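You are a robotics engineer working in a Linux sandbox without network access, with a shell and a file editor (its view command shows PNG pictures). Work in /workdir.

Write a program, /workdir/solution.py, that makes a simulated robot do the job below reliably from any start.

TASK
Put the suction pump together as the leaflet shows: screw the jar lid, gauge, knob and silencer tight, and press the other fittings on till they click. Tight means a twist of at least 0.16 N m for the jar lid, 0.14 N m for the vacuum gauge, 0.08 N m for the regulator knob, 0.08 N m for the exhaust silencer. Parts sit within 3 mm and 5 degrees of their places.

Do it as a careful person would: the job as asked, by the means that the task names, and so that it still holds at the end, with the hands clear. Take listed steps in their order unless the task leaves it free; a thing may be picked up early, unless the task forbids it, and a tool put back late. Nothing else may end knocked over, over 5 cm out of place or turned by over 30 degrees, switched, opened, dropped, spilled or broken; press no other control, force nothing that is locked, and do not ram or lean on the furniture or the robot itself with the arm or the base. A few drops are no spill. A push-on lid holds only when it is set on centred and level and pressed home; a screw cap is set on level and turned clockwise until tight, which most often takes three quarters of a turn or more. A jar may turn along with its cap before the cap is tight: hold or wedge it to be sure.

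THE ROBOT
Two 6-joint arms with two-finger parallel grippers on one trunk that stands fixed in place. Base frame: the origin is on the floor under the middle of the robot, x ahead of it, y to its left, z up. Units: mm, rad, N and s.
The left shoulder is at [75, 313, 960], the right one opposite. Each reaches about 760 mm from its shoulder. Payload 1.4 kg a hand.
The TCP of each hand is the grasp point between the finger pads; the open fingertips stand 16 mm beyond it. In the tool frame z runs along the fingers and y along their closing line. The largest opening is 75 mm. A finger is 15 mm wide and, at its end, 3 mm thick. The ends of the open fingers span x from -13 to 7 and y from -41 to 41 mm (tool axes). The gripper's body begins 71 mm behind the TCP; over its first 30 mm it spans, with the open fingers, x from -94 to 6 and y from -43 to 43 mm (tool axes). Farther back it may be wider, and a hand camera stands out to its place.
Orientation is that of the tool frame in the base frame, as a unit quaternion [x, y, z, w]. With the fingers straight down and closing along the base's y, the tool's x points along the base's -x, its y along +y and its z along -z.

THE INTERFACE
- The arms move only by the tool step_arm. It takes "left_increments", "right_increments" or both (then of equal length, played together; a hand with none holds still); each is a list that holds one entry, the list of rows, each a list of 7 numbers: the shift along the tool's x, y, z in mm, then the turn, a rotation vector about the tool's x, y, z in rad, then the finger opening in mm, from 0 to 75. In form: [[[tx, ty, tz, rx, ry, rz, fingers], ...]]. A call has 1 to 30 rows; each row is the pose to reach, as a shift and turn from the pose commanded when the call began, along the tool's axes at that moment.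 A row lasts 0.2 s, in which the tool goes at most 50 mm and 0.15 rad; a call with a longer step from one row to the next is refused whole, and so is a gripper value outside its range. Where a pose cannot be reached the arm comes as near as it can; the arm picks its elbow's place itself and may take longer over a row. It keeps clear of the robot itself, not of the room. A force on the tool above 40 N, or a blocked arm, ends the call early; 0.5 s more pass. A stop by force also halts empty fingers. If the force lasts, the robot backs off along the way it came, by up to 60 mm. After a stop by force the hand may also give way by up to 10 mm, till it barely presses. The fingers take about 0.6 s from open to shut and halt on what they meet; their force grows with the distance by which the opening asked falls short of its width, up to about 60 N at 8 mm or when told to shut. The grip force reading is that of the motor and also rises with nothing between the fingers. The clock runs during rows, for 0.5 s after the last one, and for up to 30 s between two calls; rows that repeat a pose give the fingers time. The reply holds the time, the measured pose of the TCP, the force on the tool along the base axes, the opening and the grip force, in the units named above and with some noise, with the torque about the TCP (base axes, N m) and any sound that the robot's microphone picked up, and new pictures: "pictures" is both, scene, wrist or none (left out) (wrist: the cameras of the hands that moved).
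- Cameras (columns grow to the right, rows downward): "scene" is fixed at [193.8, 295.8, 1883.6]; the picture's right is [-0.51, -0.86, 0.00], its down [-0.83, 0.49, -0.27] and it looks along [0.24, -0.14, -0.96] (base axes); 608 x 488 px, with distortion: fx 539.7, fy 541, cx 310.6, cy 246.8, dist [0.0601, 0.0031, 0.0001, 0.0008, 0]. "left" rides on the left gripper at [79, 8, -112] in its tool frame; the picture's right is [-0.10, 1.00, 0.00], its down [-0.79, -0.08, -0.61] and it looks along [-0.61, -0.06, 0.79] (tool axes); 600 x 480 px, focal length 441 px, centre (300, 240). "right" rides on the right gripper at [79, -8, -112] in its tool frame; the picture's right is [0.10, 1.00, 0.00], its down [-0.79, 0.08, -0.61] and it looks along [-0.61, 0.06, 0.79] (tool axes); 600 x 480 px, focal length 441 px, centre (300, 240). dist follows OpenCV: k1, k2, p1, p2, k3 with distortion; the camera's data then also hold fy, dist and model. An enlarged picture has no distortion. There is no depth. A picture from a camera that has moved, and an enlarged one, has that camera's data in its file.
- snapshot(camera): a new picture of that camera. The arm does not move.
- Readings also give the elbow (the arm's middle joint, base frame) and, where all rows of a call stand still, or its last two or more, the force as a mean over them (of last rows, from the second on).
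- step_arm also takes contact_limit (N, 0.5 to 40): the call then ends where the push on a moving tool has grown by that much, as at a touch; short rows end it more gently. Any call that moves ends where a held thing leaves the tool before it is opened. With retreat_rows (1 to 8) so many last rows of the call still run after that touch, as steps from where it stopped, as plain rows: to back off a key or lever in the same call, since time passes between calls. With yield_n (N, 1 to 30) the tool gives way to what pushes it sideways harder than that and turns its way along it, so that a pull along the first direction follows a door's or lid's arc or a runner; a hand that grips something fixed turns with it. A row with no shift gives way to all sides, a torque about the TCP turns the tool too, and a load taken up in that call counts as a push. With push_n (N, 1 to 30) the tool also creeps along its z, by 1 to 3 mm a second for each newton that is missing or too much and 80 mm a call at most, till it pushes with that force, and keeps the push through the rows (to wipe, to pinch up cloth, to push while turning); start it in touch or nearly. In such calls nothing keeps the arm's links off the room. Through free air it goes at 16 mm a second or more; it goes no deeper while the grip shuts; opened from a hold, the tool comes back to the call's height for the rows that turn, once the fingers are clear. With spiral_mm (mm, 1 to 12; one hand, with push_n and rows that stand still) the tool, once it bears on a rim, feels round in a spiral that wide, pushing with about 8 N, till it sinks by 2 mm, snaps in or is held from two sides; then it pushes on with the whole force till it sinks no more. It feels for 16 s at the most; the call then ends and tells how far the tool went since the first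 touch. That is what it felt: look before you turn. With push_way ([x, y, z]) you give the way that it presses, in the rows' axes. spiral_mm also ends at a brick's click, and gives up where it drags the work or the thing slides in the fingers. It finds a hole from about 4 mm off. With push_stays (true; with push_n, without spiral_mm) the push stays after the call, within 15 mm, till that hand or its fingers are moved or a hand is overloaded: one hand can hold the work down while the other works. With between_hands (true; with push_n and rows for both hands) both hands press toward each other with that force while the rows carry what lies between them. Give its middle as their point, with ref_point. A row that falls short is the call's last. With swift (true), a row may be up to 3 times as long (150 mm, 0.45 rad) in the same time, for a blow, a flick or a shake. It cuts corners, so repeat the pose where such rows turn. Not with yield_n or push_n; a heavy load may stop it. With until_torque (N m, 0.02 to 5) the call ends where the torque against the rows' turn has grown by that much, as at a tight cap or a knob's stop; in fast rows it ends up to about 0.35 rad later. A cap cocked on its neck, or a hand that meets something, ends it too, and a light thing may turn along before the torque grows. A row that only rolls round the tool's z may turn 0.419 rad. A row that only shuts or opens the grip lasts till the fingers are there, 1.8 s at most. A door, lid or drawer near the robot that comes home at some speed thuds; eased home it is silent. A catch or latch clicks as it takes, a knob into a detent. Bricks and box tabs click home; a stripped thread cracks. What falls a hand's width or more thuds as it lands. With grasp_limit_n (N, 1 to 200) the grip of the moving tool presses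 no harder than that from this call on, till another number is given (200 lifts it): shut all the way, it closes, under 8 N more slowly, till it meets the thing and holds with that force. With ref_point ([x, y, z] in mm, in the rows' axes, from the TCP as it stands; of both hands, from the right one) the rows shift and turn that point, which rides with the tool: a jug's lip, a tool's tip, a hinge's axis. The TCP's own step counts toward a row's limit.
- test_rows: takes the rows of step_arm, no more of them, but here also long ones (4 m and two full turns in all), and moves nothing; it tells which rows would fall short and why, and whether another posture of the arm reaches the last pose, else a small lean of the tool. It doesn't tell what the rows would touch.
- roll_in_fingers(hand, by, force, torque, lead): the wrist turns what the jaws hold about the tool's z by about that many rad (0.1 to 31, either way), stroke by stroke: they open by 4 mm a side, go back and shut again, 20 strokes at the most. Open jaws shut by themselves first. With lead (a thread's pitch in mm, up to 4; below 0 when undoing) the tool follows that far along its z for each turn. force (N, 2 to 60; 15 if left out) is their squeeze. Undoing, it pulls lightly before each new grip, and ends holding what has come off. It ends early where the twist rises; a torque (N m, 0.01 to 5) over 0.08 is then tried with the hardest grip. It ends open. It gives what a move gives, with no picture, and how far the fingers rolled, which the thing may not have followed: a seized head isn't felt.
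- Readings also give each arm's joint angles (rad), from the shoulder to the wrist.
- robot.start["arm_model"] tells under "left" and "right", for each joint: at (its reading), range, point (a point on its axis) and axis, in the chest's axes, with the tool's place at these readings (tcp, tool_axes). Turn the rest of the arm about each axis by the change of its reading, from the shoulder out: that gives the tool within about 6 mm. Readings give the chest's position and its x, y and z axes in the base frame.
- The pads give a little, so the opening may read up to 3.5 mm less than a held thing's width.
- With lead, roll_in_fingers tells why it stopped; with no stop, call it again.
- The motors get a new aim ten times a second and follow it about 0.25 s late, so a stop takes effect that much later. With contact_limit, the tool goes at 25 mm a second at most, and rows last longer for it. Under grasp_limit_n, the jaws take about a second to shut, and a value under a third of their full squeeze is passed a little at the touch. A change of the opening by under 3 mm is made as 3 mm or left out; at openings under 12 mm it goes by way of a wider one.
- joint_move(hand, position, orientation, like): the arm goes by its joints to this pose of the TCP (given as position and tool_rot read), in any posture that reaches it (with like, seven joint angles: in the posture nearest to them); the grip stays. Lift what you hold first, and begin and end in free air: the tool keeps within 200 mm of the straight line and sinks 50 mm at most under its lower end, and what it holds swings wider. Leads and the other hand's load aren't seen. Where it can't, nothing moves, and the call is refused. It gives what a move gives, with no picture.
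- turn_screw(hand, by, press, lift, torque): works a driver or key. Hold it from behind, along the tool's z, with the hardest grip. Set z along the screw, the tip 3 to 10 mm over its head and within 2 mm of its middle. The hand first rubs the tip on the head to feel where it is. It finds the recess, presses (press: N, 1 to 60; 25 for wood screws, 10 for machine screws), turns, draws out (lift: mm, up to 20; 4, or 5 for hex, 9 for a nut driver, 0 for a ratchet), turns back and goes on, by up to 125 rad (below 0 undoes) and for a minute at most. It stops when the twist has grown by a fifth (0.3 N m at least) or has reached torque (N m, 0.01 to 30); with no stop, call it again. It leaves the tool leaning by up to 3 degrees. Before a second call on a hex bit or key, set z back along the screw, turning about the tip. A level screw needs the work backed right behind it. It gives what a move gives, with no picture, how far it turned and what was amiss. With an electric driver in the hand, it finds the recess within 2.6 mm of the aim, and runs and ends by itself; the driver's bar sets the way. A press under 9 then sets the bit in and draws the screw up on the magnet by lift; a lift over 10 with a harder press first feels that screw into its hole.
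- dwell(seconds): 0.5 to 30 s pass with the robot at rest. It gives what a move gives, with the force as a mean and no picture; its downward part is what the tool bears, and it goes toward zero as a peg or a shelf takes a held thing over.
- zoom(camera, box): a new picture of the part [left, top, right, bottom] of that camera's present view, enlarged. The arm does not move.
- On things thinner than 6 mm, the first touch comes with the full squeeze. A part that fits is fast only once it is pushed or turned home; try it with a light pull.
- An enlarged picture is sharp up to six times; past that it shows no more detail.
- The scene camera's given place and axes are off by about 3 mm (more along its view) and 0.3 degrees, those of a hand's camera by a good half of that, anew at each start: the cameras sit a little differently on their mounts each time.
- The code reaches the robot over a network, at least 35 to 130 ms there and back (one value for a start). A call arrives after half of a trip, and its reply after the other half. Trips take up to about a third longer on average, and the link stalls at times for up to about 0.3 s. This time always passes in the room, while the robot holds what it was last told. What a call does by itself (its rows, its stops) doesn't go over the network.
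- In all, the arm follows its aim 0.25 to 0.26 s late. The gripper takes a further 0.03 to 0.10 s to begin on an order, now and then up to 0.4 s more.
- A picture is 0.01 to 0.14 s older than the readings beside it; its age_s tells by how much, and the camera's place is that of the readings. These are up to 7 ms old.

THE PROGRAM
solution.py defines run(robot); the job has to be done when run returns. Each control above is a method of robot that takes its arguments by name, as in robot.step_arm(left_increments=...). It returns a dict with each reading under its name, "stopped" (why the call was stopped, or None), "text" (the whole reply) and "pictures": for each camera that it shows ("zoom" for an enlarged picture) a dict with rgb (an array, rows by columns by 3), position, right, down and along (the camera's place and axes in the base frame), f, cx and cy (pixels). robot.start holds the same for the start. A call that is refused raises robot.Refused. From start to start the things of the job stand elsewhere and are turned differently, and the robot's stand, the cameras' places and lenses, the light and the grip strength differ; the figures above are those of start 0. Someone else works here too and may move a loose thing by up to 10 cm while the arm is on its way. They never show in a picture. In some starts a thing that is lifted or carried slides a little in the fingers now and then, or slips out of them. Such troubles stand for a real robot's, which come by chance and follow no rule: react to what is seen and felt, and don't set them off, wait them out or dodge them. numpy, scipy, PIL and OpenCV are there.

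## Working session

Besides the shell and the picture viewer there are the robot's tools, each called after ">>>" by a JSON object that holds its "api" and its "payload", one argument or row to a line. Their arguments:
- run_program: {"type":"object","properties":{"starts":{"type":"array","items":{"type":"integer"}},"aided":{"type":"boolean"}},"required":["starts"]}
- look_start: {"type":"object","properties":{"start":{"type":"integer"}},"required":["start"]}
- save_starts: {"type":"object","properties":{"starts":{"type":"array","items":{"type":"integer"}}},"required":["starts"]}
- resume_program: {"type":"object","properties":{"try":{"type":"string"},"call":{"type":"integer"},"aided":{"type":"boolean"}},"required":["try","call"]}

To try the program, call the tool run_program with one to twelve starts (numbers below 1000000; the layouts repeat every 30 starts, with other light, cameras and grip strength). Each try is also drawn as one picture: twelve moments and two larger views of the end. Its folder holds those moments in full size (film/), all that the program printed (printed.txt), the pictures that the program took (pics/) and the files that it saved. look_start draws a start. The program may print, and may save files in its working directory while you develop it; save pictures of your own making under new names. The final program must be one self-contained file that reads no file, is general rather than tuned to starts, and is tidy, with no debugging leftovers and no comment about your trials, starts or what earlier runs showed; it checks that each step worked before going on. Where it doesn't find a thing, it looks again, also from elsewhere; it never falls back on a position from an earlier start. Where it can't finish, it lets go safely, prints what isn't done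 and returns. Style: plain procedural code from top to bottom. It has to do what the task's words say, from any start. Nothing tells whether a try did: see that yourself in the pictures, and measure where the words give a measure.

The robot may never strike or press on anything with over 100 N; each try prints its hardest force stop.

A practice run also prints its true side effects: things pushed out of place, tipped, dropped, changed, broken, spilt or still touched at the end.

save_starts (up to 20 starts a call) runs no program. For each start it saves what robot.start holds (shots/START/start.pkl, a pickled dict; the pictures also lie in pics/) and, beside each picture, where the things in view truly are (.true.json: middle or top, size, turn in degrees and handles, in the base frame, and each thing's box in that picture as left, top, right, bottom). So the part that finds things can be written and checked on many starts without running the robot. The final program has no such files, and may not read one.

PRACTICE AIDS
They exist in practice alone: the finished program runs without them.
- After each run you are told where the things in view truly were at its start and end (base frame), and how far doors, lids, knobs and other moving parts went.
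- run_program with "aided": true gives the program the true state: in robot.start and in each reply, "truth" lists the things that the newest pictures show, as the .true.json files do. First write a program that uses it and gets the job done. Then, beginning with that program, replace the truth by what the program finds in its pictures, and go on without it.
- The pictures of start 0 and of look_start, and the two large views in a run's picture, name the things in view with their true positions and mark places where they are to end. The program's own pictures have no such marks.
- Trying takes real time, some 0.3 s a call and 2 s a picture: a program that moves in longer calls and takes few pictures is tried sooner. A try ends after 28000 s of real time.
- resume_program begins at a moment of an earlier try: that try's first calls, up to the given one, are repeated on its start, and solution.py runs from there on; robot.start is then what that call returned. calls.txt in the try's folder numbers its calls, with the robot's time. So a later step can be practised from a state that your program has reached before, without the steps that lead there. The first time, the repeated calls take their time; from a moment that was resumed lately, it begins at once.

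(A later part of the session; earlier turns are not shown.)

```bash
cd /workdir; cat src/d_motion.py src/e_survey.py
```

```text
# ---------------------------------------------------------------- reach and clearance

TRUNK = np.array([block(165, 435, 790, 890), drum(145, 0, 880), drum(60, 880, 1900), drum(65, 880, 990, 60, 300),
                  drum(65, 880, 990, 60, -300)])


class Setback(Exception):
    """A step didn't go as planned."""


def true_joints(hand):
    return arms[hand]["q"] + joint_error(arms[hand])


def joints_at(hand, T):
    """The true joint angles for a tool pose or a stack of them."""
    return joints_for(hand, inverse(root_error(hand)) @ T)


def joint_room(hand, q):
    """How far true joint angles stay from the limits and from a stretched elbow; negative if out of reach."""
    read = q - arms[hand]["calibration"][OFFSET]
    room = np.minimum(read - JOINT_LOW, JOINT_HIGH - read).min(-1)
    return np.nan_to_num(np.minimum(room, (read[..., 2] - 0.53) / 2) - 0.03, nan=-1)


def finger_balls():
    """Balls (x, y, z, radius) that fill the finger on the +y side when the hand is shut."""
    sections, balls = np.array(FINGER), []
    for z in (14.5, 11, 7, 2, -4, -11, -19, -28, -38, -49, -58):
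        front, back, inner, outer = (np.interp(z, sections[:, 0], sections[:, k]) for k in (1, 2, 3, 4))
        r = max((outer - inner) / 2 + 0.3, 1.5)
        count = int((front - back - 2 * r) / (4 + r)) + 2
        balls += [(x, inner + r, z, r) for x in np.linspace(back + r - 2, front - r, count)]
    return np.array(balls)


FINGER_BALLS = finger_balls()
BODY_BALLS = np.array([(x, y, -79, 14) for x in np.linspace(-88, -5, 5) for y in np.linspace(-32, 32, 4)]
                      + [(-44, 0, z, 34) for z in (-112, -140, -166)] + [(x, 0, -118, 16) for x in (0, 22, 44, 62)]
                      + [(86, y, -121, 21) for y in (-7, 7)], float)


def hand_balls(opening):
    finger = FINGER_BALLS + (0, opening / 2, 0, 0)
    return np.vstack([finger, finger * (1, -1, 1, 1), BODY_BALLS])


def part_balls(name, T):
    """Points on the skin of a part at pose T, as balls of no size."""
    solid = SHAPES[name]
    skin = np.vstack([solid["a"] + (solid["b"] - solid["a"]) * share for share in np.linspace(0, 1, 10)])
    skin = skin[np.unique(np.rint(skin / max(5, solid["radius"] / 6)), axis=0, return_index=True)[1]]
    return np.c_[apply(T, skin), np.zeros(len(skin))]


def carried(T, balls):
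    points = apply(T, balls[:, :3])
    return np.concatenate([points, np.broadcast_to(balls[:, 3:], points.shape[:-1] + (1,))], -1)


def arm_balls(hand, q, at_tool):
    """Balls that fill an arm and the given balls at its tool, for true joint angles or a stack of them."""
    T, hinges, axes = chain(hand, q)
    centres = [hinges[..., k, :] + (hinges[..., k + 1, :] - hinges[..., k, :]) * share
               for k, shares in ((1, (0.5, 0.75, 1)), (2, (0.2, 0.4, 0.6, 0.8, 1))) for share in shares]
    centres += [hinges[..., 4, :] + axes[..., 4, :] * side for side in (-45, 45)]
    links = apply(root_error(hand), np.stack(centres, -2))
    links = np.concatenate([links, np.full(links.shape[:-1] + (1,), 45.0)], -1)
    return np.concatenate([links, carried(root_error(hand) @ T, at_tool)], -2)


def bulk_distance(bulk, points):
    beyond = np.abs(points[..., None, :] - bulk[:, :3]) - bulk[:, 3:6]
    x, y, z = beyond[..., 0] + bulk[:, 6], beyond[..., 1] + bulk[:, 6], beyond[..., 2]
    flat = np.hypot(np.maximum(x, 0), np.maximum(y, 0)) + np.minimum(np.maximum(x, y), 0) - bulk[:, 6]
    return (np.hypot(np.maximum(flat, 0), np.maximum(z, 0)) + np.minimum(np.maximum(flat, z), 0)).min(-1)


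def gap_to(balls, name, T, most=60.0):
    """The least distance of each set of balls from a thing at pose T, or most if that is less."""
    solid = SHAPES[name]
    local = apply(inverse(T), balls[..., :3])
    near = (np.abs(local - solid["middle"]) < solid["corners"].max(0) - solid["middle"] + most + balls[..., 3:]).all(-1)
    gaps = np.full(near.shape, float(most))
    gaps[near] = bulk_distance(solid["bulk"], local[near]) - balls[near][:, 3]
    return np.minimum(gaps.min(-1), most)


def clearance(balls, without=(), most=60.0):
    """The least distance of each set of balls from the table, the wall on its left and the things on it."""
    gaps = np.minimum((np.minimum(balls[..., 2] - TABLE_Z, world["wall"] - balls[..., 1]) - balls[..., 3]).min(-1), most)
    for name in world["things"]:
        if name not in without and parent_of(name) not in HANDS:
            gaps = np.minimum(gaps, gap_to(balls, name, pose_of(name), most))
    return gaps


def trunk_gap(balls):
    """How far an arm's balls keep from the robot's trunk, from the forearm on."""
    return (bulk_distance(TRUNK, balls[..., 4::2, :3]) - balls[..., 4::2, 3]).min(-1)


def gap_between(balls, others):
    squares = (balls[..., :3] ** 2).sum(-1)[..., None] + (others[:, :3] ** 2).sum(-1) - 2 * balls[..., :3] @ others[:, :3].T
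    return (np.sqrt(np.maximum(squares, 0)) - balls[..., 3:] - others[:, 3]).min((-1, -2))


def held_by(hand):
    return next((name for name in world["things"] if parent_of(name) == hand), None)


def lose(name):
    """Forgets a part that is no longer where it was, but for the place to look first."""
    world["lost"][name] = middle_of(name)
    del world["things"][name]


def laden_balls(hand):
    """The hand as it is, with what it holds."""
    name, balls = held_by(hand), hand_balls(arms[hand]["opening"])
    return np.vstack([balls, part_balls(name, world["things"][name]["pose"])]) if name else balls


def arm_clearance(hand, q):
    """Each posture's distance from things, from the trunk and from the other arm."""
    balls = arm_balls(hand, q, laden_balls(hand))
    other = arm_balls(OTHER[hand], true_joints(OTHER[hand]), laden_balls(OTHER[hand])[::2])
    unseen = (balls[..., 2] - balls[..., 3]).min(-1) - world["unseen top"]
    return np.minimum.reduce([clearance(balls), gap_between(balls, other), trunk_gap(balls) + 15, unseen])


# ---------------------------------------------------------------- moving the arms

STIFFNESS = np.array([80.0, 80, 80, 10, 10, 10])
FRICTION = np.array([[-0.006, -0.028, -0.02, -0.014, -0.012, -0.011], [0.006, 0.021, 0.011, 0.014, 0.012, 0.011]])
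DRAG = np.array([0.3, 0.3, 0.3, 0.75, 0.75, 0.75])
SWEEP = np.array([20, 20, 16, 9, 7, 5])
PARKED = np.array([-0.9, -0.15, 1.8, 1.4, np.pi / 2, 0.0])


def take_in(reply):
    for hand, arm in arms.items():
        q = np.delete(reply[hand + "_joint angles"], 2)
        levers = jacobian(hand, q)[:3]
        q += levers.T @ np.linalg.solve(levers @ levers.T + 4e4 * np.eye(3), reply[hand + "_position"] - forward(hand, q)[:3, 3])
        arm["lag"] = np.clip(arm["lag"] + (q - arm.get("q", q)) / 0.004, -1, 1)
        arm.update(q=q, levers=weight_levers(hand, q), opening=reply[hand + "_opening"],
                   force=np.array(reply.get(hand + "_mean force", reply[hand + "_wrist_force"])))
    world["heard"] += " ".join(line for line in reply["text"].splitlines() if line.startswith("heard"))
    return reply


def rest_here(hand):
    """Makes the arm's present pose its commanded one."""
    arm = arms[hand]
    q = np.clip(arm["q"], JOINT_LOW + 0.01, JOINT_HIGH - 0.01)
    T = forward(hand, q)
    arm.update(command=q, push=np.zeros(3))
    try:
        take_in(world["robot"].joint_move(hand=hand, position=T[:3, 3].tolist(), like=np.insert(q, 2, 0).tolist(),
                                          orientation=Rotation.from_matrix(T[:3, :3]).as_quat().tolist()))
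    except world["robot"].Refused as refusal:
        print(f"The {hand} arm keeps its last command: {refusal}")


def strides(hand, path):
    """The size of each step between joint vectors: the tool's shift in mm, or what its or a joint's turn is worth."""
    T = forward(hand, path)
    turns = rot_vector(T[1:, :3, :3] @ np.swapaxes(T[:-1, :3, :3], 1, 2))
    return np.maximum.reduce([np.linalg.norm(np.diff(T[:, :3, 3], axis=0), axis=1), 310 * np.linalg.norm(turns, axis=1),
                              200 * np.abs(np.diff(path, axis=0)).max(1)])


def drive(hand, commands, opening=None, **options):
    """Sends the motors through joint commands, one row each unless a step is too long; half-way the opening may change.

    Returns whether a torque limit among the options ended the move.
    """
    arm = arms[hand]
    path = np.vstack([arm["command"], np.clip(commands, JOINT_LOW + (0, 0, 0.3, 0, 0, 0) + 0.005, JOINT_HIGH - 0.005)])
    counts = (strides(hand, path) / (115 if options.get("swift") else 45)).astype(int) + 1
    path = np.vstack([np.linspace(a, b, n + 1)[1:] for a, b, n in zip(path, path[1:], counts)])
    grips = np.full(len(path), float(arm["grip"]))
    if opening is not None:
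        arm["grip"] = grips[len(path) // 2:] = opening
    for piece in np.array_split(np.arange(len(path)), (len(path) + 29) // 30):
        steps = inverse(forward(hand, arm["command"])) @ forward(hand, path[piece])
        rows = np.c_[steps[:, :3, 3], rot_vector(steps[:, :3, :3]), grips[piece]]
        reply = take_in(world["robot"].step_arm(**{hand + "_increments": [rows.tolist()]}, **options))
        arm["command"], stopped = path[piece[-1]], reply["stopped"]
        if stopped:
            for each in HANDS:
                rest_here(each)
            if "left the tool" in stopped and held_by(hand):
                lose(held_by(hand))
            if "torque" not in stopped:
                raise Setback(f"the {hand} arm was {stopped}")
            return True
        if "out of reach" in reply["text"]:
            rest_here(hand)
    return False


def holding(hand, q, lead=0):
    """The command under which an arm at q keeps up its push and is about to turn each joint back (-1) or on (1)."""
    back, on = arms[hand]["friction"]
    load = jacobian(hand, q + joint_error(arms[hand]), PAD)[:3].T @ arms[hand]["push"] / 1000 / STIFFNESS
    return q + load + (on + back) / 2 + (on - back) / 2 * lead


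def commands_along(hand, path, pace, rest):
    """Commands that follow true joint angles at pace mm a row, leading each joint by its friction and drag."""
    arm = arms[hand]
    if joint_room(hand, path).min() < -0.15:
        raise Setback(f"the way is out of the {hand} arm's reach")
    path = np.vstack([arm["q"], path - joint_error(arm)])
    path = np.vstack([path[0]] + [np.linspace(a, b, 7)[1:] for a, b in zip(path, path[1:])])
    clock = np.r_[0, np.cumsum(strides(hand, path) / pace + 1e-9)]
    speed = np.r_[0.5, np.ones(int(clock[-1])), 0.6, 0.2]
    times = np.r_[0, np.cumsum(speed)] / speed.sum() * clock[-1]
    path = np.stack([np.interp(times, clock, column) for column in path.T], 1)
    rates = np.gradient(np.vstack([path, path[-1]]), axis=0)
    lead, commands = np.zeros(6), []
    for k in range(1, len(path)):
        lead = np.clip(lead + (path[k] - path[k - 1]) / 0.002, -1, 1)
        commands.append(holding(hand, path[k], lead) + DRAG * rates[k])
    arm["lead"] = lead
    return commands + [holding(hand, path[-1], lead)] * rest


def glide(hand, poses, pace=12.0, rest=1):
    """Moves the tool along straight lines through the poses."""
    path, here = [], tool_pose(arms[hand])
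    for T in poses:
        step = difference(T, here)
        count = int(max(length(step[:3]) / 8, length(step[3:]) / 0.05)) + 1
        path += [nudged(here, step * (k + 1) / count) for k in range(count)]
        here = T
    drive(hand, commands_along(hand, joints_at(hand, np.array(path)), pace, rest))


def is_free(hand, a, b, ends):
    """Whether the way from one posture to another keeps 28 mm clear, or near a route's ends as clear as these are."""
    path = np.linspace(a, b, int(np.abs(b - a) @ SWEEP) + 3)
    for part in (path[1::5], path):
        places = forward(hand, part)[:, :3, 3]
        needed = np.minimum(28, np.min([gap - 2 + 0.2 * np.linalg.norm(places - end, axis=1) for end, gap in ends], 0))
        if (arm_clearance(hand, part) < needed).any():
            return False
    return not held_by(hand) or places[:, 0].min() > min(260, *(end[0] - 10 for end, _ in ends))


def route(hand, goal):
    """Joint waypoints to a goal, from two trees of free ways that grow about the straight one until they meet."""
    start, random = true_joints(hand), world["random"]
    ends = [(forward(hand, q)[:3, 3], arm_clearance(hand, q)) for q in (start, goal)]
    if is_free(hand, start, goal, ends):
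        return [goal]
    trees = [[[start]], [[goal]]]
    for attempt in range(1600):
        aside = random.normal(size=6) * (0.4, 0.4, 0.5, 0.6, 0.5, 0.4) - (0, 0.4, 0, 0, 0, 0)
        aim = np.clip(start + (goal - start) * random.uniform() + (0.1 + attempt / 700) * aside, JOINT_LOW + 0.12, JOINT_HIGH - 0.12)
        ways = [min(tree, key=lambda way: np.abs(way[-1] - aim) @ SWEEP) for tree in trees]
        grown, other = ways[attempt % 2], ways[1 - attempt % 2]
        via = grown[-1] + (aim - grown[-1]) * random.uniform(0.2, 1)
        if joint_room(hand, via) > 0 and is_free(hand, grown[-1], via, ends):
            trees[attempt % 2].append(grown + [via])
            if is_free(hand, via, other[-1], ends):
                return shortened(hand, ways[0] + [via] + ways[1][::-1], ends)
    raise Setback(f"no free way for the {hand} arm")


def shortened(hand, way, ends):
    """The waypoints after the first that can't be left out."""
    if len(way) == 1:
        return []
    farthest = next(k for k in range(len(way) - 1, 0, -1) if k == 1 or is_free(hand, way[0], way[k], ends))
    return [way[farthest]] + shortened(hand, way[farthest:], ends)


def travel(hand, goal, opening=None, rest=2):
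    """Brings an arm to true joint angles round what is in the way, and learns its friction from where it stops."""
    arm = arms[hand]
    arm["opening"] = max(arm["opening"], opening or 0)
    path = np.array(route(hand, goal))
    arm["error"] = np.zeros(6)
    drive(hand, commands_along(hand, path, 38, rest), opening)
    if np.abs(true_joints(hand) - goal).max() > 0.1:
        raise Setback(f"the {hand} arm didn't get where it was sent")
    surprise = np.clip(arm["command"] - arm["q"] - arm["friction"], -0.015, 0.015)
    arm["friction"] += 0.1 * rest * (arm["lead"] == [[-1], [1]]) * surprise


def set_grip(hand, opening, force=200):
    arms[hand]["grip"] = opening
    drive(hand, [arms[hand]["command"]], grasp_limit_n=force)


def snap(hand):
    return make_view(hand, world["robot"].snapshot(camera=hand)["pictures"][hand])


def begin(robot):
    world.update(robot=robot, things={}, fitted=[], lost={}, change=None, heard="", wall=630, random=np.random.default_rng(0))
    world["unseen top"] = TABLE_Z + 160
    for hand in HANDS:
        arms[hand] = {"hand": hand, "calibration": np.zeros(len(CALIBRATION_SPREAD)), "gain": np.ones(3, np.float32),
                      "error": np.zeros(6), "lag": np.zeros(6), "friction": FRICTION.copy(), "grip": 75}
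    take_in(robot.start)
    for hand in HANDS:
        rest_here(hand)

# ---------------------------------------------------------------- looking round

# Places of the left hand (x, y, z; yaw, lean and side tilt in degrees) from which its camera scans the table.
SCAN = ((350, 340, 1040, -70, -10, 20), (350, 470, 1040, -50, -10, 20), (350, 530, 1040, -50, -20, 20),
        (500, 450, 1010, -50, -10, 20), (570, 280, 1000, -80, -10, 20), (350, 110, 1030, -100, -20, 20),
        (260, 120, 1000, -30, 0, 0), (330, 200, 1060, -15, 20, 0), (240, 150, 1000, -10, 0, 0), (370, 120, 1010, 30, 0, -10),
        (470, 130, 980, 20, 10, -10), (500, 430, 1010, 70, 10, -10), (340, 370, 1040, 110, -10, -10), (450, 450, 1010, 0, 15, 0))
SEARCH_ORDER = ("ball", "gasket", "lid", "knob", "wand", "silencer", "elbow", "pipe", "jar", "holster", "cage", "gauge", "filter",
                "handle")


def scan(hand):
    """Pictures of the table from high up; the right arm mirrors the left one."""
    views = []
    for *place, yaw, lean, side in SCAN:
        R = rot_z(np.radians(yaw)) @ rot_y(-np.radians(lean)) @ rot_x(np.radians(side)) @ DOWN
        travel(hand, joints_for("left", pose(R, place)), 75)
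        views.append(snap(hand))
    travel(hand, PARKED, rest=0)
    balance_colours(hand, views)
    return views


def calibrate_roughly(hand, views):
    """Sets the wrist's offsets so that the trays' colour falls on the same places in all of a hand's views."""
    cells = np.stack(np.meshgrid(np.arange(150, 750, 9), np.arange(-560, 720, 9), [TABLE_Z + 8]), -1).reshape(-1, 3)
    layers = [np.where(likeness(colour_features(view["image"]), TEAL, 0.02) > 0.5, 1, -1) * view["clear"] for view in views]

    def discord(offsets):
        arms[hand]["calibration"][3:6] = offsets
        votes = np.array([sample(layer, project(view, apply(inverse(camera_pose(view)), cells)))
                          for view, layer in zip(views, layers)])
        ayes, noes = (votes > 0).sum(0), (votes < 0).sum(0)
        return (ayes * noes).sum() / (ayes * (ayes + noes - 1) + 1e-3).sum() + offsets @ offsets

    discord(minimize(discord, np.zeros(3), method="Nelder-Mead",
                     options={"initial_simplex": 0.06 * np.eye(4, 3) - 0.015, "xatol": 0.002, "fatol": 1}).x)


def find_leaflet(views):
    """Notes where the leaflet stands facing the robot, going by the fine detail of its print."""
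    face = np.stack(np.meshgrid(np.linspace(-203, 203, 22), [0], np.linspace(8, 300, 9)), -1)[0]
    face = apply(pose(rot_x(-0.61), (0, -94, TABLE_Z)), face)
    xs, ys = np.arange(300, 1300, 10), np.arange(-600, 800, 10)
    cells, votes = np.stack(np.meshgrid(xs, ys, face[0, :, 2], indexing="ij"), -1), []
    for view in views:
        shade = np.log(view["image"].mean(2) + 12)
        printed = (np.abs(shade - cv2.GaussianBlur(shade, (0, 0), 2)) > 0.025) & (shade > 3.9)
        layer = np.minimum(2 * cv2.GaussianBlur(printed.astype(np.float32), (0, 0), 6), 1) - 0.5
        votes.append(sample(layer * unclaimed(view, ()), project(view, apply(inverse(camera_pose(view)), cells))))
    votes = (np.sum(votes, 0) - 0.2) / (np.count_nonzero(votes, 0) + 1)
    trials = []
    for yaw in np.radians(np.arange(-120, -59, 3)):
        steps = np.rint(face @ rot_z(yaw).T / 10).astype(int)
        scores = sum(np.roll(votes[..., k], -step[:2], (0, 1)) for column in steps for k, step in enumerate(column))
        i, j = np.unravel_index(scores.argmax(), scores.shape)
        trials.append((scores.max(), pose(rot_z(yaw), (xs[i], ys[j], TABLE_Z))))
    score, T = max(trials, key=lambda trial: trial[0])
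    if score > 0:
        put("leaflet", T)
        fit(copies(views), {"leaflet": STANDING}, WIDE, steady=True)


def find_pump(views):
    """Finds the pump and calibrates the arms on it. Returns whether the pictures bear that out."""
    rough = {hand: arms[hand]["calibration"].copy() for hand in HANDS}
    for T in guesses("pump", views)[:3]:
        put("pump", T)
        if fit(copies(views), {"pump": STANDING}, WIDEST, calibrate=True)["pump"][0] > KINDS["pump"]["proof"]:
            return True
        for hand in HANDS:
            arms[hand]["calibration"] = rough[hand].copy()
    return False


def find_landmarks(views):
    """Finds the pump and the trays, and calibrates the arms on them. Returns whether the pictures bear that out."""
    world["things"].clear()
    trays = guesses("jar tray", views) if find_pump(views) else []
    trays = trays[:1] + [T for T in trays if length(T[:3, 3] - trays[0][:3, 3]) > 250][:1]
    if len(trays) < 2:
        return False
    for name, T in zip(TRAYS, trays):
        best_of(name, [T], views, STANDING, WIDEST[:5])
        best_of(name, [pose_of(name) @ pose(rot_z(yaw)) for yaw in (0, np.pi / 2)], views, STANDING, WIDEST[:5])
    support = fit(views, dict.fromkeys(LANDMARKS, STANDING), WIDE[1:], calibrate=True)
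    tell_trays_apart(views)
    return all(support[name][0] > KINDS[name]["proof"] for name in LANDMARKS)


def tell_trays_apart(views):
    """Settles which tray is which, and which way round each lies, by where their sockets show."""
    places = [world["things"].pop(name)["pose"] for name in TRAYS]
    best = {}
    for k, T in enumerate(places):
        for name in TRAYS:
            trials = []
            for turned in (T, T @ pose(rot_z(np.pi))):
                put(name, turned)
                share, count = fit(copies(best_views(views, T[:3, 3], 8)), {name: FIXED}, (1,), steady=True)[name]
                trials.append(((share - 0.25) * count, turned))
            best[name, k] = max(trials, key=lambda trial: trial[0])
            del world["things"][name]
    order = max(((0, 1), (1, 0)), key=lambda order: sum(best[key][0] for key in zip(TRAYS, order)))
    for name, k in zip(TRAYS, order):
        put(name, best[name, k][1])


def viewpoint(hand, point, distances, cost):
    """The cheapest free posture in which a hand's camera sees a point past the fingers, or None."""
    yaw, lean, side, distance = world["random"].uniform((-2, -0.5, -0.6, distances[0]), (2, 0.9, 0.6, distances[1]), (1500, 4)).T
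    offset = point - shoulder(hand)
    R = rot_z(np.arctan2(offset[1], offset[0]) + yaw) @ rot_y(-lean) @ rot_x(side) @ DOWN
    sight = R @ (-0.4, 0, 0.917)
    q = joints_at(hand, pose(R, point - sight * distance[:, None] - R @ mount(hand)[:3, 3]))
    usable = np.flatnonzero((joint_room(hand, q) > 0.04) & (sight[:, 2] < -0.4))
    for k in usable[np.argsort(cost(q[usable], sight[usable]))][:80]:
        line = np.c_[point - sight[k] * np.arange(50, distance[k], 10)[:, None]]
        if arm_clearance(hand, q[k]) > 32 and clearance(np.c_[line, np.zeros(len(line))]) > 8:
            return q[k]
    return None


def look_from_elsewhere(hand, point, views, opening, nearest=200):
    """Adds a picture of a point, taken in a posture unlike those of the views so far."""
    earlier = np.array([view["q"] for view in views if view["hand"] == hand] + [PARKED])

    def cost(q, sight):
        return 0.3 * np.linalg.norm(q - arms[hand]["q"], axis=1) - np.linalg.norm((q[:, None] - earlier) * (1, 1, 1, 2, 1.5, 0.5), axis=2).min(1)

    goal = viewpoint(hand, point, (nearest, 380), cost)
    if goal is not None:
        travel(hand, goal, opening)
        views.append(snap(hand))


def survey():
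    """Calibrates the arms and finds the pump, the trays, the leaflet and the parts."""
    for hand in HANDS:
        travel(hand, PARKED, rest=0)
    views = []
    for hand in HANDS:
        own = scan(hand)
        calibrate_roughly(hand, own)
        views += own
    if not find_landmarks(views):
        raise Setback("the pump and the trays were not found")
    world["wall"] = pose_of("jar tray")[1, 3] + 290
    find_leaflet(views)
    found = [name for name in SEARCH_ORDER if find(name, views)]
    world["unseen top"] = TABLE_Z - 60
    for hand in HANDS:
        for opening in (50, 25, 0, 75):
            look_from_elsewhere(hand, middle_of("pump") + 45 * UP, views, opening)
        travel(hand, PARKED, rest=0)
    fit(views, {**dict.fromkeys(LANDMARKS, STANDING), **dict.fromkeys(found, RESTING)}, (6, 3, 1.6, 1, 1), calibrate=True)
    for name in SEARCH_ORDER:
        if name not in found:
            find(name, views)
    return views
```

```bash
cd /workdir; cat src/f_plan.py
```

```text
# ---------------------------------------------------------------- how each part is held and where it goes

ANY, SQUARE, ACROSS = tuple(range(24)), (0, 6, 12, 18), (0, 12)
STEP = np.pi / 12
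SHALLOWER = 3
CHANGES = ("hand over", "set down", "hand over and back")
LEANS = np.radians((-150, -130, -110, -90, -70, -50, -33, -22, -11, 0, 10, 20, 30, 40, 48, 55, 63, 75, 90, 110, 130, 150, 180))


def hold(at, width, sides=ANY, cost=0.0, slack=26):
    """A place for the pads by which a part can be fitted, with the azimuths (in steps) that suit it."""
    return {"frame": pose(None, at), "width": width, "sides": list(sides), "cost": cost, "final": True, "slack": slack}


def spare(at, width, sides=ANY, cost=0.0, rolled=False):
    """A hold that is only good for moving a part; rolled, the fingers close along its axis."""
    return {**hold(at, width, sides, cost), "frame": pose(rot_x(rolled * np.pi / 2), at), "final": False}


def job(way, on, at, entry, rest, holds, squeeze=30, stands=True):
    """How a part is fitted, on what and where, and how far above that it first touches and comes to rest."""
    return {"way": way, "on": on, "at": np.array(at, float), "entry": entry, "rest": rest, "holds": holds, "squeeze": squeeze,
            "stands": stands}


JOBS = {
    "pump": job("tow", None, (0, 0, 0), 0, 0,
                [spare(np.add(at, 11 * UP), width, cost=3 - width / 7) for at, width in
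                 ((HANDLE_SOCKETS[0], 18.4), (HANDLE_SOCKETS[1], 18.4), (FILTER_PORT, 21.4), (GAUGE_STUD, 12.2))]
                + [spare(np.add(HOLSTER_SOCKET, 18 * UP), 31.6)], 200),
    "jar": job("set", "pump", POCKET, 35, 0,
               [hold((0, 0, 70), 56, SQUARE), hold((0, 0, 95), 48, cost=1), spare((0, 0, 18), 56, SQUARE)], 25),
    "cage": job("set", "jar", (0, 0, 64), 36, 0,
                [hold((0, 0, 48), 24, slack=12), spare((0, 0, 10), 24), spare((0, 0, 22), 24), spare((0, 0, 36), 48)], 20),
    "ball": job("lay", "cage", (0, 0, 49), 1, 3, [hold((0, 0, 13), 14)], 15),
    "gasket": job("lay", "cage", (0, 0, 38), 10, 7, [hold((0, 0, 5.5), 47)], 5),
    "lid": job("screw", "jar", (0, 0, 89.6), 17.5, 4, [hold((0, 0, 15), 58), hold((0, 0, 22), 58, cost=1), spare((0, 0, 6), 58)]),
    "silencer": job("screw", "pump", SILENCER_STUD, 11.5, 4,
                    [hold((0, 0, 30), 25), hold((0, 0, 21), 25, cost=0.5), hold((0, 0, 37), 25, cost=1.5), spare((0, 0, 4), 22),
                     spare((0, 0, 20), 40, ACROSS, 1.5, rolled=True)]),
    "knob": job("screw", "pump", KNOB_STUD, 11.5, 8,
                [hold((0, 0, 21), 28), hold((0, 0, 26), 28, cost=1.5), spare((0, 0, 3), 19.4), spare((0, 0, 16), 28)]),
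    "gauge": job("screw", "pump", GAUGE_STUD, 11.5, 3,
                 [hold((0, 0, 22), 43.6), hold((0, 0, 27), 43.6, cost=1.5), spare((0, 0, 2), 22.8), spare((0, 0, 17), 43.6)]),
    "elbow": job("press", "lid", (0, -20.3, 26.3), 13.5, 8,
                 [hold((0, 0, 17), 14, (5, 6, 7, 17, 18, 19)), hold((0, 0, 23), 14, (5, 6, 7, 17, 18, 19), 1),
                  hold((0, -6.5, 19), 27, ACROSS, 1), spare((0, 0, 2), 14), spare((0, 0, 13), 26, ACROSS, 1, rolled=True),
                  spare((0, -16, 19), 8.5, cost=1, rolled=True)]),
    "filter": job("press", "pump", FILTER_PORT, 12.2, 8,
                  [hold((0, 0, 42.5), 10.8), hold((0, 0, 22), 44, cost=0.3), spare((0, 0, 3), 11.8)], stands=False),
    "holster": job("set", "pump", HOLSTER_SOCKET, 24.7, 0,
                   [hold((0, 0, 72), 23.6), hold((0, 0, 82), 23.6, cost=0.5), spare((0, 0, 14), 23.6), spare((0, 0, 36), 23.6)]),
    "pipe": job("press", "pump", (-46.3, 0, DECK + 32), 14, 8,
                [hold((0, 0, 41.3), 11.8, ACROSS), spare((-41.5, 0, 10), 15.4), spare((41.5, 0, 10), 18)]
                + [spare((x, 0, 41.3), 11.8, ACROSS, 0.5, rolled=True) for x in (-24, 24)]),
    "wand": job("set", "holster", (0, 0, 4), 81, 0, [hold((0, 0, 109), 14.8), spare((0, 0, 80), 14.8)], stands=False),
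    "handle": job("press", "pump", (45.15, 59.9, DECK), 15.1, 9,
                  [hold((0, 0, 57), 17.4, ACROSS)] + [spare((x, 0, z), 15.8) for x in (-42, 42) for z in (23, 38)]
                  + [spare((x, 0, 58), 14, ACROSS, 0.5, rolled=True) for x in (-23, 23)], stands=False),
}


def seat_poses(name):
    """The poses, alike by symmetry, in which a part may be put on."""
    base = pose_of(JOBS[name]["on"]) @ pose(None, JOBS[name]["at"])
    period = STEP if JOBS[name]["way"] == "screw" else KINDS[name]["period"] or STEP
    return base @ pose(rot_z(np.arange(0, 6.28, period)))


def grasps_of(name):
    """Tool poses in a part's frame, by hold, lean and azimuth."""
    R = rot_z(STEP * np.arange(24)) @ rot_y(-LEANS)[:, None] @ DOWN
    return np.array([place["frame"] @ pose(R, -R @ PAD) for place in JOBS[name]["holds"]])


def grasp_on(name):
    """The tool's pose in the frame of the part that it holds."""
    return inverse(world["things"][name]["pose"])


def padded(balls):
    """The balls, with a margin round all but those of the fingers."""
    return balls + np.where(balls[..., 3:] > 12, (0, 0, 0, 4), 0)


def grasp_costs(name):
    """What each grasp costs in itself; infinite where it doesn't suit or the hand would meet the part."""
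    grasps = grasps_of(name)
    costs = np.full(grasps.shape[:3], np.inf)
    for k, place in enumerate(JOBS[name]["holds"]):
        balls = carried(grasps[k][:, place["sides"]], padded(hand_balls(place["width"] + 3)))
        costs[k][:, place["sides"]] = np.where(gap_to(balls, name, np.eye(4), 2) > -1, place["cost"], np.inf)
    return costs


def backed(T, distance=40):
    return T @ pose(None, (0, 0, -distance))


def pose_costs(hand, T, width, without):
    """What it costs to have the tool at each pose and to back out of it; infinite where it can't."""
    q = joints_at(hand, T)
    room = np.minimum(joint_room(hand, q), joint_room(hand, joints_at(hand, backed(T))))
    low = carried(T, BODY_BALLS)
    usable = (room > 0) & ((low[..., 2] - low[..., 3]).min(-1) > TABLE_Z + 3)
    costs = np.full(room.shape, np.inf)
    if usable.any():
        T, q, balls = T[usable], q[usable], hand_balls(width + 10)
        at, behind = arm_balls(hand, q, balls), carried(backed(T), balls)
        shut = carried(T, hand_balls(width)[balls[:, 2] > 5])
        grown = np.concatenate([shut, padded(at)], -2)
        beside = np.minimum(clearance(at + (0, 0, 9, 0), without, 14), clearance(behind, without, 14))
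        downward = np.arccos(np.clip(-T[:, 2, 2], -1, 1))
        cost = (downward ** 2 + 0.4 * (q[:, 4] - np.pi / 2) ** 2 + 0.08 * q[:, 5] ** 2 + 0.05 / (room[usable] + 0.03)
                + 6 / np.maximum(beside, 1))
        costs[usable] = np.where((clearance(grown, without, 2) > -1.5) & (beside > 2) & (trunk_gap(behind) > 3), cost, np.inf)
    return costs


def lifting_costs(hand, T, rise):
    """Nothing where the tool can go straight up from each pose, else infinite."""
    return np.where(joint_room(hand, joints_at(hand, shifted(T, rise * UP))) > 0, 0, np.inf)


def stroke_lengths(costs):
    """For each azimuth, how many steps the tool can turn clockwise from there."""
    free = np.stack([np.roll(costs, k, -1) < np.inf for k in range(13)])
    return np.maximum(np.cumprod(free, 0).sum(0) - 1, 0)


def fitting_costs(hand, name, T, width):
    """What it costs to fit a part with the tool at poses that are listed by azimuth along the last axis."""
    work = JOBS[name]
    lowest = shifted(T, 3 * UP) if work["way"] == "lay" else T
    costs = pose_costs(hand, lowest, width, [name]) + lifting_costs(hand, T, work["entry"] + 24)
    if work["way"] == "screw":
        costs[stroke_lengths(costs) < 1] = np.inf
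    if work["way"] == "press":
        levers = np.nan_to_num(np.linalg.norm(jacobian(hand, joints_at(hand, T), PAD)[..., 2, 3:], axis=-1))
        costs += (levers / 170) ** 8
    return costs


def seat_costs(hand, name):
    """What it costs to fit a part with each grasp."""
    grasps, seats = grasps_of(name), seat_poses(name)
    costs = np.full(grasps.shape[:3], np.inf)
    for k, place in enumerate(JOBS[name]["holds"]):
        if place["final"]:
            costs[k] = fitting_costs(hand, name, seats[0] @ grasps[k], place["width"])
    if name == "ball":
        return np.full(costs.shape, costs.min())
    return np.min([np.roll(costs, k, -1) for k in range(0, 24, 24 // len(seats))], 0) + grasp_costs(name)


def pick_costs(hand, name, T):
    """What it costs to pick a part at pose T up with each grasp, which may be a little shallower if need be."""
    grasps, costs = grasps_of(name), grasp_costs(name)
    for k, place in enumerate(JOBS[name]["holds"]):
        suits = costs[k] < np.inf
        tools = backed(T @ grasps[k][suits], SHALLOWER)
        costs[k][suits] += pose_costs(hand, tools, place["width"], [name]) + lifting_costs(hand, tools, 50)
    return costs


def all_seats_in_reach():
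    """Whether every part can be fitted in its turn, even with the pump a little farther off and the elbow on the far side."""
    things = dict(world["things"])
    put("pump", shifted(pose_of("pump"), (8, 0, 0)))
    reached = True
    for name in PARTS:
        reached = reached and any(seat_costs(hand, name).min() < 9 for hand in HANDS)
        put(name, min(seat_poses(name), key=lambda T: T[0, 1]))
    world["things"] = things
    return reached


def plan_towing():
    """The hand and grasp for pulling the pump nearer along the line of the hand, and the free way that it is to go."""
    T = pose_of("pump")
    tools = T @ grasps_of("pump")
    for k, *index in cheapest(np.array([pick_costs(hand, "pump", T) - 8 * tools[..., 0, 2] for hand in HANDS]), 40):
        way = -45 * unit(tools[tuple(index)][:3, 2] * (1, 1, 0))
        if way[0] < -25 and clearance(part_balls("pump", shifted(T, way)), ["pump"]) > 3:
            return HANDS[k], tuple(index), way
    raise Setback("it can't be pulled nearer")


def cheapest(costs, count):
    """The indices of the least finite costs, best first."""
    order = np.argsort(costs, axis=None)[:count]
    return [np.unravel_index(k, costs.shape) for k in order if costs.flat[k] < np.inf]


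def best_seat(hand, name):
    """Which of a held part's seat poses suits the arm best, or None."""
    held, width = world["things"][name]["pose"], arms[hand]["opening"]
    if name == "ball":
        grasps = grasps_of(name)[0]
        for index in cheapest(fitting_costs(hand, name, seat_poses(name)[0] @ grasps, width), 1):
            R = grasps[index][:3, :3].T
            put(name, pose(R, apply(held, SHAPES[name]["middle"]) - R @ SHAPES[name]["middle"]), hand)
            return 0
    costs = fitting_costs(hand, name, shifted(seat_poses(name), UP) @ inverse(held), width - 2)
    return costs.argmin() if arms[hand]["hold"]["final"] and costs.min() < np.inf else None


def plan_strokes(name):
    """The hand, the grasp and the angle of the longest easy stroke for screwing a started part down."""
    tools, width = pose_of(name) @ grasps_of(name)[0], JOBS[name]["holds"][0]["width"]
    costs = np.array([pose_costs(hand, tools, min(width + 8, 65), [name]) for hand in HANDS]) + grasp_costs(name)[0]
    worst = np.maximum.accumulate([np.roll(costs, k, -1) for k in range(13)])[1:]
    for steps, k, *index in cheapest(worst + 30 / np.arange(1, 13)[:, None, None, None], 1):
        return HANDS[k], (0, *index), STEP * (steps + 1)
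    raise Setback("no hand can turn it")


# ---------------------------------------------------------------- changing the grasp


def ways_to_rest(name, grasp):
    """The turns in which a held part can lie or stand, the one in which the tool comes most steeply first."""
    rests = KINDS[name]["rests"][0 if JOBS[name]["stands"] else 1:]
    spins = rot_z(np.arange(0, 6.28, KINDS[name]["period"] or STEP))
    rests = [min(R @ spins, key=lambda R: R[2] @ grasp[:3, 2]) for R in rests]
    return sorted(rests, key=lambda R: R[2] @ grasp[:3, 2])


def plan_setting_down(hand, name, grasp, width, R, seats=None):
    """A free pose in which a hand can set a part down, tilted by R, and from which it can go to its seats; or None."""
    places = world["random"].uniform((180, -450, 0), (680, 600, 0), (2500, 3))
    places = places[work_area(places, -30)]
    places[:, 2] = floor_height(places)
    reach = np.linalg.norm((SHAPES[name]["corners"] - SHAPES[name]["middle"]) @ R[:2].T, axis=1).max()
    around = places[:, None] + np.vstack([circle(reach + 14, 16), circle(reach / 2, 6)])
    free = ((floor_height(around) == places[:, 2:]).all(1)
            & (clearance(np.concatenate([around + 7 * UP, 0 * around[..., :1]], -1), [name], 7) > 6))
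    if not free.any():
        return None
    T = np.array([resting_pose(name, rot_z(world["random"].uniform(0, 2 * np.pi)) @ R, place) for place in places[free]])
    costs = pose_costs(hand, T @ grasp, width, [name]) + lifting_costs(hand, T @ grasp, 40) + np.abs(T[:, 1, 3]) / 150
    options = []
    for index in cheapest(costs, 30):
        onward = min((pick_costs(each, name, T[index]) + seats[each]).min() for each in HANDS) if seats else 0
        if onward < np.inf:
            options.append((costs[index] + onward, T[index]))
        if len(options) == 4:
            break
    return min(options, key=lambda option: option[0], default=(0, None))[1]


def room_beside(name, grasp, width, costs):
    """Adds to the costs of a second hand's grasps what the nearness of the first hand costs."""
    first = carried(grasp, np.vstack([hand_balls(width), hand_balls(width + 10)[:2 * len(FINGER_BALLS)]]))
    grasps, costs = grasps_of(name), costs.copy()
    for k, place in enumerate(JOBS[name]["holds"]):
        costs[k][grasps[k][..., :3, 2] @ grasp[:3, 2] > 0.3] = np.inf
        usable = costs[k] < np.inf
        if usable.any():
            balls = hand_balls(place["width"] + 14)
            balls[:, 3] *= 1.4
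            gaps = gap_between(carried(grasps[k][usable], balls), first)
            costs[k][usable] += np.where(gaps > 2.5, 15 / np.maximum(gaps, 1), np.inf)
    return costs


def plan_meeting(hand, grasp, second):
    """A pose in the air at which both hands reach a part with their grasps, or None."""
    random = world["random"]
    T = pose(Rotation.from_quat(random.normal(size=(6000, 4))).as_matrix(), random.uniform((300, -120, 880), (520, 120, 1150), (6000, 3)))
    tools = {hand: T @ grasp, OTHER[hand]: T @ second}
    q = {each: joints_at(each, tools[each]) for each in HANDS}
    room = np.min([joint_room(each, joints_at(each, backed(tools[each], distance))) for each in HANDS for distance in (0, 45)], 0)
    for index in cheapest(np.where(room > 0.04, T[:, 2, 3] / 1500 - np.minimum(room, 0.25), np.inf), 40):
        balls = [arm_balls(each, q[each][index], BODY_BALLS) for each in HANDS]
        gaps = [min(clearance(own), trunk_gap(own), gap_between(own[:10], other)) for own, other in (balls, balls[::-1])]
        if min(gaps) > 35 and clearance(np.c_[T[index][None, :3, 3], 50]) > 40:
            return T[index]
    return None


def plan_handing_over(hand, name, grasp, width, seats, and_back):
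    """The other hand's grasp and the part's pose for handing it over to be fitted, or to be handed back; or None."""
    costs = grasp_costs(name) + world["random"].uniform(0, 1, seats[hand].shape) if and_back else seats[OTHER[hand]]
    for index in cheapest(room_beside(name, grasp, width, costs), 8):
        second, place = grasps_of(name)[index], JOBS[name]["holds"][index[0]]
        T = plan_meeting(hand, grasp, second)
        if T is not None and (not and_back or plan_handing_over(OTHER[hand], name, second, place["width"], seats, False)):
            return index, T
    return None


def plan_change(way, hand, name, grasp, width, seats):
    """The other hand's grasp (None to set the part down) and the part's pose for one way of changing grasps, or None."""
    if way != "set down":
        return plan_handing_over(hand, name, grasp, width, seats, way == "hand over and back")
    for R in ways_to_rest(name, grasp)[:2]:
        T = plan_setting_down(hand, name, grasp, width, R, seats) if R[2] @ grasp[:3, 2] < -0.2 else None
        if T is not None:
            return None, T
    return None


def choose_grasp(name):
    """The hand and grasp with which to pick a part up: one that also fits it, or else one that can be changed."""
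    seats = {hand: seat_costs(hand, name) for hand in HANDS}
    picks = np.array([pick_costs(hand, name, pose_of(name)) for hand in HANDS])
    direct = picks + [seats[hand] for hand in HANDS]
    easiest = min(seats[hand].min() for hand in HANDS)
    if direct.min() > picks.min() + easiest + 4:
        picks += world["random"].uniform(0, 1, picks.shape)
        for way in CHANGES:
            for k, *index in cheapest(np.where(picks == picks.min(-1, keepdims=True), picks, np.inf), 6 if way == "set down" else 40):
                index = tuple(index)
                if plan_change(way, HANDS[k], name, grasps_of(name)[index], JOBS[name]["holds"][index[0]]["width"], seats):
                    return HANDS[k], index, way
    for k, *index in cheapest(direct, 1):
        return HANDS[k], tuple(index), None
    for k, *index in cheapest(picks + easiest, 1):
        return HANDS[k], tuple(index), "set down"
    raise Setback("no grasp suits it")
```

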